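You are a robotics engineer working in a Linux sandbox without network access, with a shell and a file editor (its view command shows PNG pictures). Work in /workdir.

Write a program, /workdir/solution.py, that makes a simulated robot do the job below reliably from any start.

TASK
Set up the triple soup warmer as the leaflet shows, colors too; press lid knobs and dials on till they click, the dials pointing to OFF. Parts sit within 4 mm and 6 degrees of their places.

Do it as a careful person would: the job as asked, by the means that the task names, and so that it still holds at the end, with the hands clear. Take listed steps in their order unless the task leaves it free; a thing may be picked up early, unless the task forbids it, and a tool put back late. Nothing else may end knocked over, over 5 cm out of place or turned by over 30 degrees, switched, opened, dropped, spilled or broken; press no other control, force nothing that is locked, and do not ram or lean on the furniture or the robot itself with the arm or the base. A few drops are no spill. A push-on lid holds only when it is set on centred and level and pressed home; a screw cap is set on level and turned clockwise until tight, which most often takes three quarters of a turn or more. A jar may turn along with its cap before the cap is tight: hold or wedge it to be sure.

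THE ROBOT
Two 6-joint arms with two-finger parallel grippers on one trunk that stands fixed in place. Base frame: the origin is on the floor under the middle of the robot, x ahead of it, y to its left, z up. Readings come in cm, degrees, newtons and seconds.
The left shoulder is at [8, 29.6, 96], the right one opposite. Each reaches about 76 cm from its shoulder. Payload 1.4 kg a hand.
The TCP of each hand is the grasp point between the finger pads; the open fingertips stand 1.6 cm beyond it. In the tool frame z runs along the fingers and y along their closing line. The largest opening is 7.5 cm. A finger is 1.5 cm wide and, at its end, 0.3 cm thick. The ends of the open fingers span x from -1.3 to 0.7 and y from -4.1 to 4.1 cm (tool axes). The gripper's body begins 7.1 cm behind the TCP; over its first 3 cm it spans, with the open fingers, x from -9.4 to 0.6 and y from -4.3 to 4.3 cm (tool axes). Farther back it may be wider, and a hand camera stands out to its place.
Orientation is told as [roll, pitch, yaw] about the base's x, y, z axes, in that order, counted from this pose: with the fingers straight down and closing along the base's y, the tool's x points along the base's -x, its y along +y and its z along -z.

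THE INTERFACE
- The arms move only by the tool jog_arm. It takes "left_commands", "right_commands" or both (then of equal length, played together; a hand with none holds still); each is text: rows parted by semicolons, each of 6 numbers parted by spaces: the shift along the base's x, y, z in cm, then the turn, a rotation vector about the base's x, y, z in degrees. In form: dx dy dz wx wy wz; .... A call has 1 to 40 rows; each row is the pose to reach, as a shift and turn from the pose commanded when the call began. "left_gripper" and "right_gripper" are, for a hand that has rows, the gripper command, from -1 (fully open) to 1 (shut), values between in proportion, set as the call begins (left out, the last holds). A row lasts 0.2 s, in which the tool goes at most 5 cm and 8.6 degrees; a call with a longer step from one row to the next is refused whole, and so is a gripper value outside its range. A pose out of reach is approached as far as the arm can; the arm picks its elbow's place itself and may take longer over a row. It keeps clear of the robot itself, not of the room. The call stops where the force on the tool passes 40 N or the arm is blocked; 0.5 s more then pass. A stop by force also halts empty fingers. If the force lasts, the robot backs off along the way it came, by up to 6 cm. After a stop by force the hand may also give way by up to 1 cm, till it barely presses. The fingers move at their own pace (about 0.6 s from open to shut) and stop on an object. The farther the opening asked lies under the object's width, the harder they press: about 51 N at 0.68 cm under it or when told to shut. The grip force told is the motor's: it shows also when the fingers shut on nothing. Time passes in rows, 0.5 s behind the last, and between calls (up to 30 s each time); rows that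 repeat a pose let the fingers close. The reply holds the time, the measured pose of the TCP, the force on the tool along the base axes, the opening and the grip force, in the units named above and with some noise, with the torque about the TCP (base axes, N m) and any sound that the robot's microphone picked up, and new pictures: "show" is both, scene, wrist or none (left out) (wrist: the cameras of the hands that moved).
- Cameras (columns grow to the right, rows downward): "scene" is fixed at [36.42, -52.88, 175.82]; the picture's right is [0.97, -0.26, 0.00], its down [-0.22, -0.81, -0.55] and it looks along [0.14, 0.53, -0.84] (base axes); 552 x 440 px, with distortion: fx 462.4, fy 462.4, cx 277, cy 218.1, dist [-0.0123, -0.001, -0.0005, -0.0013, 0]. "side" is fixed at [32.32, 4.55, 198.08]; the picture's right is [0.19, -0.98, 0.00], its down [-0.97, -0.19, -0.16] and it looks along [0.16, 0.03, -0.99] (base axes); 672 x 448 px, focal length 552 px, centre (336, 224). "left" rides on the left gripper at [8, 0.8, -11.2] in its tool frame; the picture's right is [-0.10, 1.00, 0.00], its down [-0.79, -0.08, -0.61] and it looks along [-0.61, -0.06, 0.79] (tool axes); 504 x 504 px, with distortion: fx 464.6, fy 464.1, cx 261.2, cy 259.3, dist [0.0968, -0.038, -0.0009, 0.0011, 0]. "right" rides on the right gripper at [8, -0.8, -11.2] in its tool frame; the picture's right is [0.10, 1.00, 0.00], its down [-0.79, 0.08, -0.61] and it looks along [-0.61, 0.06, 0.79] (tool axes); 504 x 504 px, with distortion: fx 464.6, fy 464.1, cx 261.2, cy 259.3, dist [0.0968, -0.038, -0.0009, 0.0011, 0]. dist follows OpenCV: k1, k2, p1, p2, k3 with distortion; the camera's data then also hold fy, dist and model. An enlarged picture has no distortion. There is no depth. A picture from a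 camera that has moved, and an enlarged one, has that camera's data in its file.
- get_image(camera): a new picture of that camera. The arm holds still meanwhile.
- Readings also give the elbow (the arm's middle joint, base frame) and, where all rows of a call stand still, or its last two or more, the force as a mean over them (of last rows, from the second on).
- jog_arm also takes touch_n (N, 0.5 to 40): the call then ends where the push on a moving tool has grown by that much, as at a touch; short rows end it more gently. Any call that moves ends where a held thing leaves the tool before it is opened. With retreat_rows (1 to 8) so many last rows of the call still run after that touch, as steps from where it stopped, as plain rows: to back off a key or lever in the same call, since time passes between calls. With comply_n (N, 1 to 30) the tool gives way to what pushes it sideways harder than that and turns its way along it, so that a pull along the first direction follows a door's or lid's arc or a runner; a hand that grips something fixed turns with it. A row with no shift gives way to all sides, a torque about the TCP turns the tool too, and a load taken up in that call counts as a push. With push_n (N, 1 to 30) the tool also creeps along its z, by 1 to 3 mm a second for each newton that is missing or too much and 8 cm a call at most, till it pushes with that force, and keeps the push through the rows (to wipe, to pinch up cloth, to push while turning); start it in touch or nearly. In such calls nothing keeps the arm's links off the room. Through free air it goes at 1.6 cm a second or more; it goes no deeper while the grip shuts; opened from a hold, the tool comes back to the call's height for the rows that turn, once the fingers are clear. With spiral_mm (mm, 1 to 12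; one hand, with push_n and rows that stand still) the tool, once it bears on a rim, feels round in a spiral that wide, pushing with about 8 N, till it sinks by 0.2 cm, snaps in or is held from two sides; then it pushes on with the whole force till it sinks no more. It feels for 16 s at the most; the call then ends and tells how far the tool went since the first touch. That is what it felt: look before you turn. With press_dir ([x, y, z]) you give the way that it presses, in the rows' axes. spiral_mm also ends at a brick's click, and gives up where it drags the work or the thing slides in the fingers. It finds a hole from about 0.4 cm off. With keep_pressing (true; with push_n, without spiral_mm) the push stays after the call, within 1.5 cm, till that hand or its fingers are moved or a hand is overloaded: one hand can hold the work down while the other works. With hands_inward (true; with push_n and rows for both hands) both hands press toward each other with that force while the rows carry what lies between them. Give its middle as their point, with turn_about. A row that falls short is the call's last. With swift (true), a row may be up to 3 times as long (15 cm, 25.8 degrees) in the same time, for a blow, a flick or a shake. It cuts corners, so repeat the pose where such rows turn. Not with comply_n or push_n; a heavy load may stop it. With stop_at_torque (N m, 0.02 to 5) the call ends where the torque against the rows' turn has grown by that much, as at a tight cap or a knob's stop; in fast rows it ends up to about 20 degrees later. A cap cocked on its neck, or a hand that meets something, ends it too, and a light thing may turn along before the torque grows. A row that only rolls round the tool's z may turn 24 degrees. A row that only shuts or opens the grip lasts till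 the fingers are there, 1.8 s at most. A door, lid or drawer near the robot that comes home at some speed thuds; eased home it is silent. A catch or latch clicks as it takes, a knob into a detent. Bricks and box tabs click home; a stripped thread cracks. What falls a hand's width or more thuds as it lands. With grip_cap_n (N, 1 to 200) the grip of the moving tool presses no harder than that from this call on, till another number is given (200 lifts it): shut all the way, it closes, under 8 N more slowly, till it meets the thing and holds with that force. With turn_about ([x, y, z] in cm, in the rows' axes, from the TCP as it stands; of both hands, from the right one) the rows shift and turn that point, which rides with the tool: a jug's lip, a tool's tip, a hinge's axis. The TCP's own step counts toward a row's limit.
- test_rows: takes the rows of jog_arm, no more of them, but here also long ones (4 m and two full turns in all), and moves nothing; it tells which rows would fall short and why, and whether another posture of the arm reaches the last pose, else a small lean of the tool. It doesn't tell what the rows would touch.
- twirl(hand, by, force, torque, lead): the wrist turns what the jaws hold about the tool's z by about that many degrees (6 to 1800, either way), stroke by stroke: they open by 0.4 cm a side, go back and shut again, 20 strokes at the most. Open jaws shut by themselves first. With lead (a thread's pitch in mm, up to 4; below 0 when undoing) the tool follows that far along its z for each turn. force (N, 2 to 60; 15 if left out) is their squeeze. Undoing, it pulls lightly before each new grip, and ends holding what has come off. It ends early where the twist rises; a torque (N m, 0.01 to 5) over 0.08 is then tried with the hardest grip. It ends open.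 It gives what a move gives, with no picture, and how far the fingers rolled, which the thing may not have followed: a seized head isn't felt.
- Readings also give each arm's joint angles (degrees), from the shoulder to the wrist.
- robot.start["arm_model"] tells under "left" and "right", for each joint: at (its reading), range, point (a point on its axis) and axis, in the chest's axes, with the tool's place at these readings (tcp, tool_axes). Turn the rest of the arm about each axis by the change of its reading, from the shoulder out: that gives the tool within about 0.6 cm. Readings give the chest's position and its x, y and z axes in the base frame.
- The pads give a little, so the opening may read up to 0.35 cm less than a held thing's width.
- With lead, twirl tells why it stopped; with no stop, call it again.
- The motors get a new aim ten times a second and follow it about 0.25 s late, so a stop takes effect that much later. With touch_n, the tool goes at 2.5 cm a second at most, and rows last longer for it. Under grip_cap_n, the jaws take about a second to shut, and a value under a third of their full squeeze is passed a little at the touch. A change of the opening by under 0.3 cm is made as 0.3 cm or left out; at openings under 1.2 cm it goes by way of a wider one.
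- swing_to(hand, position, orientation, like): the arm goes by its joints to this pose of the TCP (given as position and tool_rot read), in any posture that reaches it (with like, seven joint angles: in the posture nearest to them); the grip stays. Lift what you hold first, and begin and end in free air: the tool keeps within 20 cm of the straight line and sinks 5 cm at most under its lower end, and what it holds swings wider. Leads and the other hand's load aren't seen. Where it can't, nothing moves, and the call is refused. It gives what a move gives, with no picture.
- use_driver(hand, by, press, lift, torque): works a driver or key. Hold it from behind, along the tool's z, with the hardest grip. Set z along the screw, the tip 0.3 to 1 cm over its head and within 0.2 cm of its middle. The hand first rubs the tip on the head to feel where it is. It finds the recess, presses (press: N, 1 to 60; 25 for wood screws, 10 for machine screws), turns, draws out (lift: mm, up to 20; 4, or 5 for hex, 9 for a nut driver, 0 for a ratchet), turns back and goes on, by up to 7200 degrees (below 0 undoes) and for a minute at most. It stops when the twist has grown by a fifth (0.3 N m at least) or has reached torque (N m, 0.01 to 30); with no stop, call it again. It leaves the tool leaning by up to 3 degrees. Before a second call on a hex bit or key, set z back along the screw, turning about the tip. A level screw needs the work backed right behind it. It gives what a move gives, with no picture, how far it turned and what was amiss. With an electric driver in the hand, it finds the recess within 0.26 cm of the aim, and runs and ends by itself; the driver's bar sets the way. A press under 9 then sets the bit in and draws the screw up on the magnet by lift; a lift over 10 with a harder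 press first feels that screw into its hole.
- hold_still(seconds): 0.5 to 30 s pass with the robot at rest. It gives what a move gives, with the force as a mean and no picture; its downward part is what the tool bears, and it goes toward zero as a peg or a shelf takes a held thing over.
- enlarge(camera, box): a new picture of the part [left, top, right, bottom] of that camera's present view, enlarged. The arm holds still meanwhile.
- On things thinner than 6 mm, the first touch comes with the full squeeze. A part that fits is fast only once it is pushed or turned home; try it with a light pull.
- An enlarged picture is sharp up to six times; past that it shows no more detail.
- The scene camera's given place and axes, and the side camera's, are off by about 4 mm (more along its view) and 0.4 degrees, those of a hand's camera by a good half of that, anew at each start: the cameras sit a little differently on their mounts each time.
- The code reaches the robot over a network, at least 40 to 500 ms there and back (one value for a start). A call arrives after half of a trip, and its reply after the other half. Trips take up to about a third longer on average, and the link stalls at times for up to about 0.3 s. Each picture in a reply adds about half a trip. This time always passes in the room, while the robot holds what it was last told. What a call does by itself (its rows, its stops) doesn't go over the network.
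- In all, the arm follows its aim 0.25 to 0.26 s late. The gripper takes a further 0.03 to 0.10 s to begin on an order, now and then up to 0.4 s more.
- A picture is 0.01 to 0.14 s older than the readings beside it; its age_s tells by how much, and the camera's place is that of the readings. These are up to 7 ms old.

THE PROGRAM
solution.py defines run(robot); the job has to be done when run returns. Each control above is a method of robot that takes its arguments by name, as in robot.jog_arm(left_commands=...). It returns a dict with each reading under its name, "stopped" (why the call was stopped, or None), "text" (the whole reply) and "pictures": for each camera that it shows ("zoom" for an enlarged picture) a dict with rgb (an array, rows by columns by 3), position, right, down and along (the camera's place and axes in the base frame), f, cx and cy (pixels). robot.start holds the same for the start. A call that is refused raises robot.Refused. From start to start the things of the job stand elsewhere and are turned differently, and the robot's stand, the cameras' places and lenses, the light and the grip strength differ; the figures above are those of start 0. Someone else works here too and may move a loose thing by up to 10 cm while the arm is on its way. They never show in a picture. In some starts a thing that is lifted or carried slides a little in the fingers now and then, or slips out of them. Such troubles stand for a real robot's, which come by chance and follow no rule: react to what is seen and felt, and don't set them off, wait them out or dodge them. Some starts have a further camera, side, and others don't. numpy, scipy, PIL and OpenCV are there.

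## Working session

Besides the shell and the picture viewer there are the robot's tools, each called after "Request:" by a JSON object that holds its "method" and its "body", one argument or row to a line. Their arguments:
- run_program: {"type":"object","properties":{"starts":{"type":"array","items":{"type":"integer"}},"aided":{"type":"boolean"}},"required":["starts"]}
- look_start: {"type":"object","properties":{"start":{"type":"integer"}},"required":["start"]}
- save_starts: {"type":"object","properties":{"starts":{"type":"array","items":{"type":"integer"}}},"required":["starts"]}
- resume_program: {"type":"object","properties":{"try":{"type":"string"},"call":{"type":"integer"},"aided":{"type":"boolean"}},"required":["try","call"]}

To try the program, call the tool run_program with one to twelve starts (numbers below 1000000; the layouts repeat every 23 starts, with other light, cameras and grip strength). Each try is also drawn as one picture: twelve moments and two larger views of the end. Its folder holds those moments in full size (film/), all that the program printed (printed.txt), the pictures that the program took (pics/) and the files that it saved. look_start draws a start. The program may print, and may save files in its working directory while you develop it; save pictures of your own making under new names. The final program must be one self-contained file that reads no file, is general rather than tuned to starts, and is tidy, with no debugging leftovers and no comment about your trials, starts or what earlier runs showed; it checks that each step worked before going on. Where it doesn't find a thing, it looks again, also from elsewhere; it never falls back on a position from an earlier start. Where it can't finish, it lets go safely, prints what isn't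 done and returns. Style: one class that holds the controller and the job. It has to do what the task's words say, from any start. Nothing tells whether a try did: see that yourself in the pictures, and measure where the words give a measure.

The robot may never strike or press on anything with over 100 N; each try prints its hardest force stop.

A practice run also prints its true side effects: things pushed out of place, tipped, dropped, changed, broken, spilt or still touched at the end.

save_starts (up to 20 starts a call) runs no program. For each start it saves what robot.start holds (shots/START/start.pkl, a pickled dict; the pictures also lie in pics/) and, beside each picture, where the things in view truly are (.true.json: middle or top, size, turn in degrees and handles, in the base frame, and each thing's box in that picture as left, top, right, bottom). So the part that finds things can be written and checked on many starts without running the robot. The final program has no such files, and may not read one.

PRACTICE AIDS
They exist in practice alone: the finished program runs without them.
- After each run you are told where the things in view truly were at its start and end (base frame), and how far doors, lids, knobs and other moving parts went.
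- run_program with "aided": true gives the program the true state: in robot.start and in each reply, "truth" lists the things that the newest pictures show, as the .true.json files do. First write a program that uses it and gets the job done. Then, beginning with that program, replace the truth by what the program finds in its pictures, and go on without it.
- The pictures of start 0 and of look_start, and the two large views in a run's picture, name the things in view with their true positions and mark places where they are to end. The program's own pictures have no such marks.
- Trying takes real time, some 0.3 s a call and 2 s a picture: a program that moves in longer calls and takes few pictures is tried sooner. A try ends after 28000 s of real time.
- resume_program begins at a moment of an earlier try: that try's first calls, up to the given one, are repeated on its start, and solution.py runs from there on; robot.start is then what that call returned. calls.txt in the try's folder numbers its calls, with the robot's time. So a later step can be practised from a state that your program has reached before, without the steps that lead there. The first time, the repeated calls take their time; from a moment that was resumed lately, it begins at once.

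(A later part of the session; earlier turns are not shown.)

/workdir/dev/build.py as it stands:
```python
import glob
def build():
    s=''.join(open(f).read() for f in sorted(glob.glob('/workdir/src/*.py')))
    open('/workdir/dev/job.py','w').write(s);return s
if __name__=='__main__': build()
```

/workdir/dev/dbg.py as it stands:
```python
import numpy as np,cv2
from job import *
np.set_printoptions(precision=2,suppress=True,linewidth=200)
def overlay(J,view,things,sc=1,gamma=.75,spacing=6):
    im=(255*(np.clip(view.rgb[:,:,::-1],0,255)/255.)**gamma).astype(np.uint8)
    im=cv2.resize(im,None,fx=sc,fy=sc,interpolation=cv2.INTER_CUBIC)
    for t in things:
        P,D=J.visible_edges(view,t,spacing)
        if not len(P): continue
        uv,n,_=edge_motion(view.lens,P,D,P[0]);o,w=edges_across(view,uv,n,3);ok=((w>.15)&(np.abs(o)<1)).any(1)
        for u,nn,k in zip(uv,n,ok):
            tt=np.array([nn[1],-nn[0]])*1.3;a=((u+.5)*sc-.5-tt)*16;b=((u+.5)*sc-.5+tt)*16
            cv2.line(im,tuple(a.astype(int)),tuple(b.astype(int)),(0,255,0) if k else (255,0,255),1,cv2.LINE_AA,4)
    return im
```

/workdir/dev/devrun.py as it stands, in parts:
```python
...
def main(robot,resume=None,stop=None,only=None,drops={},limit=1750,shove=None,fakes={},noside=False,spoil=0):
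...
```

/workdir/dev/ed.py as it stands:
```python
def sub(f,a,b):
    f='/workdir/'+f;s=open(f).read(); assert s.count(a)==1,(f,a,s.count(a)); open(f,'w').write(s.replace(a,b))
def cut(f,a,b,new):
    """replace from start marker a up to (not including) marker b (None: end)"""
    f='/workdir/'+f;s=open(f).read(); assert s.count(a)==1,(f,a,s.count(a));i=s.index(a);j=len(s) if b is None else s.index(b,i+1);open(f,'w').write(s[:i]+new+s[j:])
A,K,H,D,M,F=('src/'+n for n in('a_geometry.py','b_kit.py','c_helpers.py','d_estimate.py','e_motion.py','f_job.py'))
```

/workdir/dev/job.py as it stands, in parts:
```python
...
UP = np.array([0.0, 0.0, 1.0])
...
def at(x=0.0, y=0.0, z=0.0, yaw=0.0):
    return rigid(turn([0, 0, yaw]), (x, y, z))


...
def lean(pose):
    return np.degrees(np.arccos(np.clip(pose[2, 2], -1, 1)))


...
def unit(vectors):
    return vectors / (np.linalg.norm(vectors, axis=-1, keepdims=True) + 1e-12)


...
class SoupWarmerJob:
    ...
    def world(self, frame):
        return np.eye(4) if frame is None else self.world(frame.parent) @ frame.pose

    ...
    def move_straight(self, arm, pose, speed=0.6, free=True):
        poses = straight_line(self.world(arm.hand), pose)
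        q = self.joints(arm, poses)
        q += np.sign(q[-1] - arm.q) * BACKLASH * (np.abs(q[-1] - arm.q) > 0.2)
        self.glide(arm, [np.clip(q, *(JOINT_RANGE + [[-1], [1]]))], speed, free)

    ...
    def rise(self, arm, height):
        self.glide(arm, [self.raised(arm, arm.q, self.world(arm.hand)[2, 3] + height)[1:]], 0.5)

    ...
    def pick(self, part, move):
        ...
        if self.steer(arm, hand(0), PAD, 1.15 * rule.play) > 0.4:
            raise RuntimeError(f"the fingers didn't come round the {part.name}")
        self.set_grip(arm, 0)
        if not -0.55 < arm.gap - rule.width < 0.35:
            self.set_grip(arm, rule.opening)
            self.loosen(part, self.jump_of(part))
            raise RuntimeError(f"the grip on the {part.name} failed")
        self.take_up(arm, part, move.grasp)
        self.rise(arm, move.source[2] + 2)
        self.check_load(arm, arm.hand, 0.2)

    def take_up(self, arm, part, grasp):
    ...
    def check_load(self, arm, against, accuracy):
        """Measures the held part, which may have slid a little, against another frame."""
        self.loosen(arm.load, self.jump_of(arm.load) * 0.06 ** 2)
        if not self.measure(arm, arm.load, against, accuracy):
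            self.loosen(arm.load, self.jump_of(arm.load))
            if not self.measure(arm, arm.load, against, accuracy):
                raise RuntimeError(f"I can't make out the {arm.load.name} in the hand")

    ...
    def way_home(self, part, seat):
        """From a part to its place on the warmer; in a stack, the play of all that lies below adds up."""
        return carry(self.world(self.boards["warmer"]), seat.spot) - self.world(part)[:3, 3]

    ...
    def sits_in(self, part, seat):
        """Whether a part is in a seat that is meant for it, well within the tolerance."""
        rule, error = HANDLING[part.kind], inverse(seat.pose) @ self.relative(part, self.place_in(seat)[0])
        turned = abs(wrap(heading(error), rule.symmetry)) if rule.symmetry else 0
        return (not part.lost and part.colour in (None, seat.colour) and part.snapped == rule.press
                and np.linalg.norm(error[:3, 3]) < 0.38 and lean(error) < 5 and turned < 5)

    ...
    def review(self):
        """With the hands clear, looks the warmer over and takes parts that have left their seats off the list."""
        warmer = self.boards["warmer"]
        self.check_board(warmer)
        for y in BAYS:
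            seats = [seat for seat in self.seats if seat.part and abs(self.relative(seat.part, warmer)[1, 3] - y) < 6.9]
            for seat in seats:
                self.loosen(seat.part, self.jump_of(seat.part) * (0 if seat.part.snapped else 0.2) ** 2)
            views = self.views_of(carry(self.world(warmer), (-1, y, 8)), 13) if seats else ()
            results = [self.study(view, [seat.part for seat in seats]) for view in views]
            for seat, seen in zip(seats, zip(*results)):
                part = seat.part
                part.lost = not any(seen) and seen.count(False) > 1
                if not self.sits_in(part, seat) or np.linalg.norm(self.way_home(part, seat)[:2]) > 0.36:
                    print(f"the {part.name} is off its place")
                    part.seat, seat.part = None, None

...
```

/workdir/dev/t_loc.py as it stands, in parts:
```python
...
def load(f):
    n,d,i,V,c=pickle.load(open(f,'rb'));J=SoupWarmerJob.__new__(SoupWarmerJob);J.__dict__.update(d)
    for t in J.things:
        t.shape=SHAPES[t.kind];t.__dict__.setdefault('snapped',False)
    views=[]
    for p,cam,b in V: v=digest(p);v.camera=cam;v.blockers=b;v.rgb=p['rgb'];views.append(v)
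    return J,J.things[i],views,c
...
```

View /workdir/v/s.png

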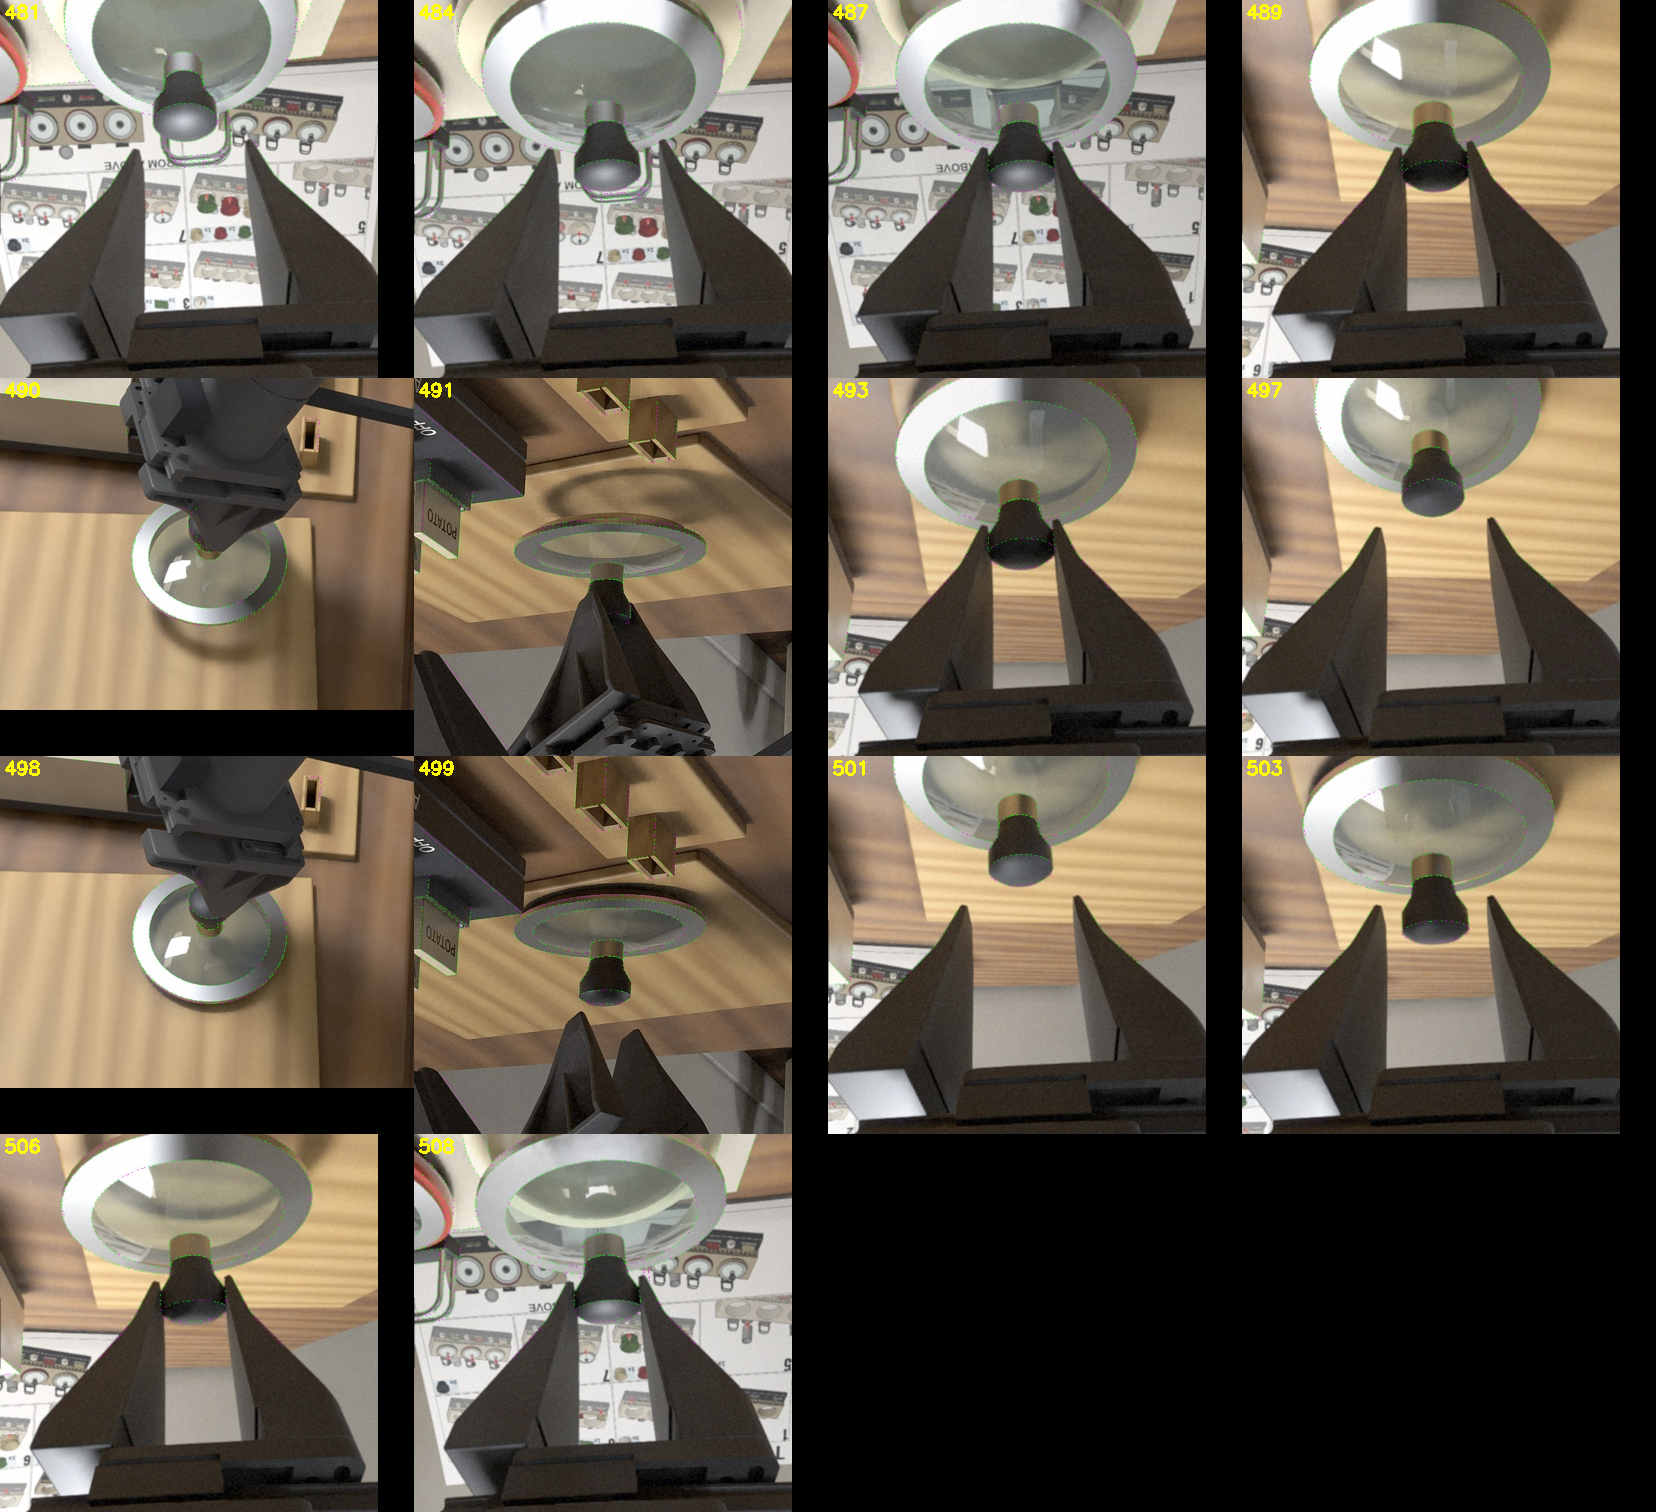

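```bash
cd /workdir/dev; cp -r ../src ../src_v8a; python3 - <<'E'
from ed import *
sub(F,'''        self.rise(arm, move.source[2] + 2)
        self.check_load(arm, arm.hand, 0.2)
''','''        self.lift(arm, move.source[2] + 2)
        self.check_load(arm, arm.hand, 0.2)

    def lift(self, arm, height):
        """Lifts the held part; a lid that lies askew also goes downhill, as its rim may be under a rest's loop."""
        pose = self.world(arm.load)
        if arm.load.kind in ("lid", "cover") and 4 < lean(pose) < 30:
            self.move_straight(arm, at(*height * unit(2 * pose[:3, 2] - UP)) @ self.world(arm.hand))
        else:
            self.rise(arm, height)
''')
sub(F,'''                if not self.sits_in(part, seat) or np.linalg.norm(self.way_home(part, seat)[:2]) > 0.36:
''','''                off_centre = part.kind == "cover" and np.linalg.norm(self.way_home(part, seat)[:2]) > 0.32
                if off_centre or not self.sits_in(part, seat):
''')
E
cd ..; python3 dev/build.py; awk 'length>120' dev/job.py | wc -l; ls runs/037_start137/ck_*; sed -n '477,482p' runs/037_start137/calls.txt | cut -c1-150
cat > solution.py <<'E'
import sys
sys.path.insert(0,'/workdir/dev')
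import devrun
def run(robot):
    devrun.main(robot,resume='037_start137/ck_479.pkl',limit=1250,noside=True,stop='rest')
E
```

```text
0
runs/037_start137/ck_101.pkl
runs/037_start137/ck_121.pkl
runs/037_start137/ck_13.pkl
runs/037_start137/ck_145.pkl
runs/037_start137/ck_166.pkl
runs/037_start137/ck_194.pkl
runs/037_start137/ck_216.pkl
runs/037_start137/ck_238.pkl
runs/037_start137/ck_260.pkl
runs/037_start137/ck_279.pkl
runs/037_start137/ck_300.pkl
runs/037_start137/ck_318.pkl
runs/037_start137/ck_340.pkl
runs/037_start137/ck_359.pkl
runs/037_start137/ck_36.pkl
runs/037_start137/ck_380.pkl
runs/037_start137/ck_407.pkl
runs/037_start137/ck_430.pkl
runs/037_start137/ck_454.pkl
runs/037_start137/ck_479.pkl
runs/037_start137/ck_499.pkl
runs/037_start137/ck_535.pkl
runs/037_start137/ck_57.pkl
runs/037_start137/ck_604.pkl
runs/037_start137/ck_78.pkl
477 1073.6 s enlarge
478 1075.3 s enlarge
479 1077.1 s enlarge
480 1085.3 s jog_arm
481 1085.3 s get_image
482 1087.8 s jog_arm
```

Request:
{"method": "resume_program", "body": {
  "try": "037_start137",
  "call": 479
}}

```text
start 137: the program ran to its end; ended at 1172 s after 61 calls; force stops 0; side effects: none; picture: runs/038_start137/film.png
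truly, at the start (base frame, cm): warmer base middle [64.7, 17.3, 77.6], turned -90.0 degrees; small cream crock middle [64.9, 50.9, 78.4], turned -83.0 degrees; small crock lid middle [64.9, -13.3, 76.8], turned -91.0 degrees; lid rest middle [45.3, 36.2, 78.9], turned -88.0 degrees; potato soup marker middle [46.3, 1.2, 76.7], turned -88.0 degrees; small red crock middle [49.0, 62.8, 78.4], turned -83.0 degrees; small crock lid middle [50.4, -26.7, 76.8], turned -91.0 degrees; lid rest middle [45.5, 29.2, 78.9], turned -88.0 degrees; chili soup marker middle [45.9, 15.2, 76.7], turned -88.0 degrees; small green crock middle [63.4, 64.5, 78.4], turned -83.0 degrees; small crock lid middle [64.8, -26.9, 76.8], turned -91.0 degrees; lid rest middle [45.7, 22.2, 78.9], turned -88.0 degrees; pea soup marker middle [46.1, 8.2, 76.7], turned -88.0 degrees; steel spoon cup middle [50.6, 49.3, 78.8], turned -83.0 degrees; black lid knob middle [53.3, -8.9, 76.0], turned -91.0 degrees; white heat dial middle [47.3, -8.9, 75.7], turned -66.0 degrees
truly, at the end (base frame, cm): warmer base middle [64.7, 17.3, 77.6], turned -90.0 degrees; small cream crock middle [65.1, 31.0, 79.2], turned -106.0 degrees; small crock lid middle [65.1, 17.5, 84.1], turned -50.0 degrees; lid rest middle [72.1, 30.9, 83.1], turned -89.0 degrees; potato soup marker middle [55.4, 34.0, 79.5], turned -89.0 degrees; small red crock middle [65.2, 17.4, 79.2], turned -129.0 degrees; small crock lid middle [65.1, 30.9, 84.1], turned -48.0 degrees; lid rest middle [72.2, 3.8, 83.1], turned -90.0 degrees; chili soup marker middle [55.6, 20.5, 79.5], turned -90.0 degrees; small green crock middle [65.2, 3.7, 79.2], turned -133.0 degrees; small crock lid middle [65.2, 3.7, 84.1], turned -89.0 degrees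; lid rest middle [72.2, 17.4, 83.1], turned -89.0 degrees; pea soup marker middle [55.6, 7.0, 79.5], turned -90.0 degrees; steel spoon cup middle [74.1, 10.6, 80.5], turned -114.0 degrees; black lid knob middle [65.1, 30.9, 86.2], turned -55.0 degrees; white heat dial middle [55.6, 27.3, 78.5], turned -89.0 degrees
['The warmer is set up.']
```

```bash
cd /workdir; cut -c1-170 runs/038*/log.txt | grep -v "SEATED [dcgr]" | head -70
```

```text
479 t1077 CHECKPOINT cover real 0 cpu 2 02:37:30
479 t1077 PICK lid [65.47 30.98 82.54 | 1.2 -10.2 -16.9] left cost 0.2 tilt 40 az -1->23 drop 0.1 to [49.8  47.89 80.05] RELAY lean 10->0
481 t1086   see left re57 re77 wa82 cr85 co74 cr91 co85 | lid [65.47 30.98 82.53 | 1.2 -10.2 -17.0] sd[0.18 0.19 0.03]
482 t1089   steer 1 [ 0.31 -0.28  0.4   0.44 -0.95 -0.28] -> [-0.03  0.06  0.13  0.96 -0.11  0.06]
484 t1090   see left re55 re74 cr76 wa82 cr73 co65 co83 | lid [65.47 30.98 82.54 | 1.2 -10.2 -17.0] sd[0.18 0.19 0.03]
484 t1090   steer 0 [ 0.04 -0.09 -0.12 -0.27 -0.24 -0.02] -> [ 0.04 -0.09 -0.12 -0.27 -0.24 -0.02]
485 t1093   grip 0 -> 2.69
487 t1094   see left re62 cr85 co84 wa81 cr58 co82 | lid [2.19 -0.04 4.86 | 20.8 -149.2 -6.0] sd[0.07 0.04 0.06] inhand [2.19 -0.04 4.86 | 20.8 -149.2 -6.0]
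489 t1102   see left wa86 co85 | lid [-6.76 -7.95 3.03 | 0.4 0.1 -0.0] sd[0.22 0.19 0.09] inhand [2.20 -0.04 4.87 | 20.8 -149.0 -6.1]
490 t1102   see scene wa92 ra-1! co83 | lid [-6.75 -7.94 3.01 | 0.3 0.0 -0.1] sd[0.18 0.18 0.07] inhand [2.20 -0.04 4.87 | 20.8 -149.0 -6.1]
491 t1102   see right ra77 wa91 ma88 co84 | lid [-6.74 -7.97 2.97 | 0.3 0.1 -0.0] sd[0.18 0.17 0.03] inhand [2.21 -0.04 4.87 | 20.8 -148.9 -6.1]
493 t1107   see left wa76 co80 | lid [-6.73 -8.12 1.56 | 0.0 -0.1 0.2] sd[0.19 0.18 0.05] inhand [2.21 -0.04 4.87 | 20.8 -148.9 -6.0]
493 t1107   steer 0 [-0.06 -0.03 -0.31 -0.06  0.09 -0.24] -> [-0.06 -0.03 -0.31 -0.06  0.09 -0.24]
493 t1107   lower from [0.06 0.03 0.71]
494 t1110   lower True off [-0.04  0.05 -0.04  0.12  0.06  0.04] F [ 0.3  0.  -0.2]
495 t1111   grip 4.4 -> 4.4
497 t1113   see left wa86 co86 | lid [-6.84 -8.11 0.78 | 0.0 -0.0 0.0] sd[0.16 0.15 0.07]
498 t1113   see scene wa93 co76 | lid [-6.83 -8.10 0.77 | -0.0 -0.0 -0.1] sd[0.14 0.14 0.06]
499 t1113   see right ra72 wa89 ma100 co86 | lid [-6.82 -8.12 0.73 | -0.0 -0.1 -0.1] sd[0.14 0.14 0.03]
499 t1113 CHECKPOINT cover real 43 cpu 20 02:38:32
499 t1113 PICK lid [50.22 48.12 74.76 | 0.0 -0.0 6.5] left cost 0.5 tilt 38 az 23->-3 drop 0.1 to [63.64 31.08 87.25] final lean 0->0
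501 t1120   see left wa87 co86 | lid [-6.82 -8.11 0.75 | 0.0 -0.0 -0.1] sd[0.14 0.14 0.02]
501 t1120   steer 0 [ 0.06  0.13  0.07  0.11 -0.4   0.39] -> [ 0.06  0.13  0.07  0.11 -0.4   0.39]
503 t1123   see left wa78 co78 | lid [-6.82 -8.11 0.75 | 0.0 -0.0 -0.1] sd[0.14 0.14 0.02]
503 t1123   steer 0 [ 0.13  0.02 -0.02  0.03 -0.3  -0.43] -> [ 0.13  0.02 -0.02  0.03 -0.3  -0.43]
504 t1125   grip 0 -> 2.69
506 t1126   see left wa88 co83 | lid [2.61 -0.01 4.56 | 20.4 -141.2 -7.0] sd[0.07 0.04 0.05] inhand [2.61 -0.01 4.56 | 20.4 -141.2 -7.0]
508 t1135   see left re68 cr85 co81 wa70 re61 cr73 co77 | lid [-0.07 0.15 9.53 | -0.0 0.1 -0.0] sd[0.05 0.03 0.03] inhand [2.62 -0.01 4.56 | 20.4 -141.2 -7.0]
510 t1138   see left re70 re23! wa70 cr87 co72 cr82 co78 | lid [-0.08 0.18 8.07 | -0.0 0.1 0.4] sd[0.04 0.02 0.03] inhand [2.62 -0.01 4.57 | 20.4 -141.1 -6.9]
511 t1140   steer 1 [ 0.02 -0.2  -0.43 -0.03 -0.03 -0.39] -> [-0.04  0.03 -0.26  0.35  0.18 -0.14]
511 t1140   lower from [ 0.04 -0.03  1.36]
512 t1142   lower True off [ 0.13  0.08  0.05  0.08 -0.27  0.12] F [-0.2 -0.2  2.3]
512 t1142 CENTRE
513 t1142   see left re71 re46 cr68 cr79 co83 wa90 co74 | lid [0.25 13.73 8.15 | 0.1 -0.2 -18.8] sd[0.04 0.03 0.02] inhand [2.62 -0.01 4.57 | 20.4 -141.1 -7.0]
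514 t1142   see right co70 re64 cr85 cr97 ma96 di92 wa75 co90 | lid [0.25 13.73 8.15 | 0.1 -0.2 -18.8] sd[0.02 0.02 0.02] inhand [2.62 -0.01 4.57 | 20.4 -141.0 -6.9]
515 t1142   see scene re53 cr80 ma69 di91 di63 ma76 wa79 co84 | lid [0.25 13.74 8.14 | 0.1 -0.2 -18.9] sd[0.02 0.02 0.02] inhand [2.62 -0.01 4.58 | 20.4 -141.0 -6.9]
517 t1147   steer 2 [-0.25 -0.24 -0.1  -0.02  0.22 -0.  ] -> [-0.21 -0.1  -0.19  0.11  0.22  0.08]
518 t1147   see left re71 re44 cr68 cr77 co78 wa93 co75 | lid [0.24 13.58 8.15 | -0.0 -0.2 -18.9] sd[0.04 0.02 0.02] inhand [2.62 -0.01 4.58 | 20.4 -141.0 -6.9]
519 t1147   see right co70 re65 cr85 cr97 ma89 di91 wa80 co91 | lid [0.23 13.58 8.15 | 0.0 -0.2 -18.9] sd[0.02 0.02 0.02] inhand [2.62 -0.01 4.58 | 20.4 -141.0 -6.9]
520 t1147   see scene re54 cr82 ma70 di94 di61 ma83 wa80 co85 | lid [0.23 13.59 8.14 | -0.0 -0.2 -18.9] sd[0.02 0.02 0.01] inhand [2.62 -0.01 4.58 | 20.4 -141.0 -6.9]
521 t1151   steer 1 [-0.23 -0.09 -0.1   0.09  0.18  0.  ] -> [-0.16 -0.08 -0.1   0.09  0.15 -0.01]
522 t1151   see left re70 re46 cr72 cr77 co79 wa91 co79 | lid [0.17 13.55 8.15 | -0.1 -0.1 -18.9] sd[0.03 0.02 0.02] inhand [2.62 -0.01 4.58 | 20.4 -141.0 -6.9]
523 t1151   see right co71 re57 cr86 cr98 ma90 di90 wa80 co88 | lid [0.16 13.56 8.15 | -0.1 -0.1 -18.9] sd[0.02 0.02 0.02] inhand [2.62 -0.01 4.58 | 20.4 -141.0 -6.9]
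524 t1151   see scene re56 cr82 ma71 di91 ma86 di60 wa80 co87 | lid [0.16 13.56 8.14 | -0.1 -0.1 -18.9] sd[0.02 0.02 0.01] inhand [2.62 -0.01 4.58 | 20.4 -141.0 -6.9]
524 t1151 CENTRED [-0.16 -0.07 -0.1 ]
525 t1155   grip 4.4 -> 4.4
527 t1156   see left re49 re68 wa88 co90 cr87 cr67 co81 | lid [0.02 -0.10 6.48 | -0.0 0.1 1.3] sd[0.06 0.03 0.04]
527 t1156 SEATED lid [0.02 -0.10 0.04 | -0.0 0.1 1.3]
527 t1156 REVIEW
529 t1161   see scene co84 co87 re54 re52 co85 cr84 wa85 | warmer [64.17 17.41 74.01 | -0.1 -0.0 0.5] sd[0.18 0.2  0.06]
530 t1161   see left co77 co71 co83 re58 re69 cr95 wa80 | warmer [64.17 17.40 74.01 | -0.1 -0.0 0.5] sd[0.18 0.2  0.05]
531 t1161   see right co76 co77 co87 re64 re62 cr94 wa78 | warmer [64.18 17.38 73.98 | -0.1 -0.0 0.5] sd[0.18 0.19 0.02]
532 t1161   see scene wa86 co86 cr91 re46 ma83 di89 di91 ma88 re57 cr85 co81 | lid [9.65 3.32 4.42 | -0.0 0.4 -18.8] sd[0.04 0.04 0.03]
533 t1161   see left co76 wa86 re60 cr96 cu63 re57 di83 ma81 re75 cr95 co74 | lid [9.65 3.32 4.42 | -0.1 0.3 -18.8] sd[0.04 0.04 0.03]
534 t1161   see right co75 wa82 cr97 ma94 ma99 di100 di92 ma81 re66 cr92 co85 | lid [9.65 3.32 4.42 | -0.0 0.3 -18.7] sd[0.03 0.03 0.03]
534 t1161 SEATED lid [0.03 -0.10 0.03 | -0.1 -0.1 1.2]
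535 t1161   see scene co81 wa91 co85 re58 re62 cr91 di91 ma89 re52 cu72 cr92 co82 | lid [9.57 3.43 4.43 | 0.1 0.3 29.9] sd[0.03 0.05 0.03]
536 t1161   see left wa83 co86 re73 co72 cr94 cr91 di92 ma84 re62 cu66 cr96 co80 | lid [9.57 3.43 4.43 | 0.2 0.3 29.9] sd[0.02 0.05 0.03]
537 t1161   see right co72 co86 wa66 re64 cr87 cr91 di89 ma93 re69 cu61 cr97 co79 | lid [9.56 3.43 4.43 | 0.2 0.3 29.9] sd[0.02 0.04 0.03]
537 t1161 SEATED lid [-0.09 -0.01 0.05 | -0.1 -0.2 71.1]
538 t1161   see scene co83 re54 wa90 cr92 di91 ma90 di96 ma71 re61 cu71 cr92 co86 | lid [9.53 3.31 4.48 | 0.0 0.1 23.9] sd[0.03 0.06 0.04]
539 t1161   see left co73 wa83 cr98 ma89 di93 di90 ma85 re62 cu76 cr89 co83 | lid [9.53 3.31 4.48 | 0.0 0.0 23.8] sd[0.02 0.06 0.04]
540 t1161   see right co78 wa77 re62 re57 co82 cr98 di89 ma82 re79 cu50 cr92 co81 | lid [9.53 3.31 4.48 | 0.0 0.0 23.8] sd[0.02 0.05 0.03]
540 t1161 SEATED lid [0.02 0.01 0.03 | -0.2 -0.0 72.6]
The warmer is set up.
540 t1161 END real 128 cpu 47 joint offsets [array([-0.49,  1.41,  0.58,  2.45, -1.21,  1.27]), array([0.13, 0.37, 0.23, 0.05, 0.59, 1.87])]
warmer [64.18 17.38 73.98 | -0.1 -0.0 0.5]
FINAL dial cream 0.01 [-0.   -0.01] z 3.63 lean 0.4 yaw 1.0
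FINAL dial red 0.00 [-0. -0.] z 3.63 lean 0.4 yaw 0.6
FINAL dial green 0.00 [-0. -0.] z 3.63 lean 0.2 yaw -0.1
```

```bash
cd /workdir; cp -r src src_v8; python3 dev/build.py; cp dev/job.py solution.py; python3 -m pyflakes solution.py 2>&1 | head; grep -n "^class \|^import\|^from\|open(\|/workdir\|truth" solution.py; head -22 solution.py; wc -l solution.py
```

```text
python3.13: No module named pyflakes
8:from contextlib import suppress
9:from functools import cache
10:from itertools import chain
11:from types import SimpleNamespace as Record
13:import cv2
14:import numpy as np
15:from scipy.optimize import linear_sum_assignment
16:from scipy.spatial import ConvexHull
17:from scipy.spatial.transform import Rotation
711:class SoupWarmerJob:
"""Set up the triple soup warmer with two soft arms.

Every thing, camera and hand is a frame in one Kalman filter. Pictures correct the
frames by matching edge models, so the hands' pose errors are learnt on the way.
Each part is then looked at, gripped, measured in the hand, aligned over its seat,
set down or pressed home, and checked. Units are cm, degrees and newtons.
"""
from contextlib import suppress
from functools import cache
from itertools import chain
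from types import SimpleNamespace as Record

import cv2
import numpy as np
from scipy.optimize import linear_sum_assignment
from scipy.spatial import ConvexHull
from scipy.spatial.transform import Rotation

# ---------------------------------------------------------------- rigid motions

DOWN = np.diag([-1.0, 1.0, -1.0])
UP = np.array([0.0, 0.0, 1.0])
1865 solution.py
```

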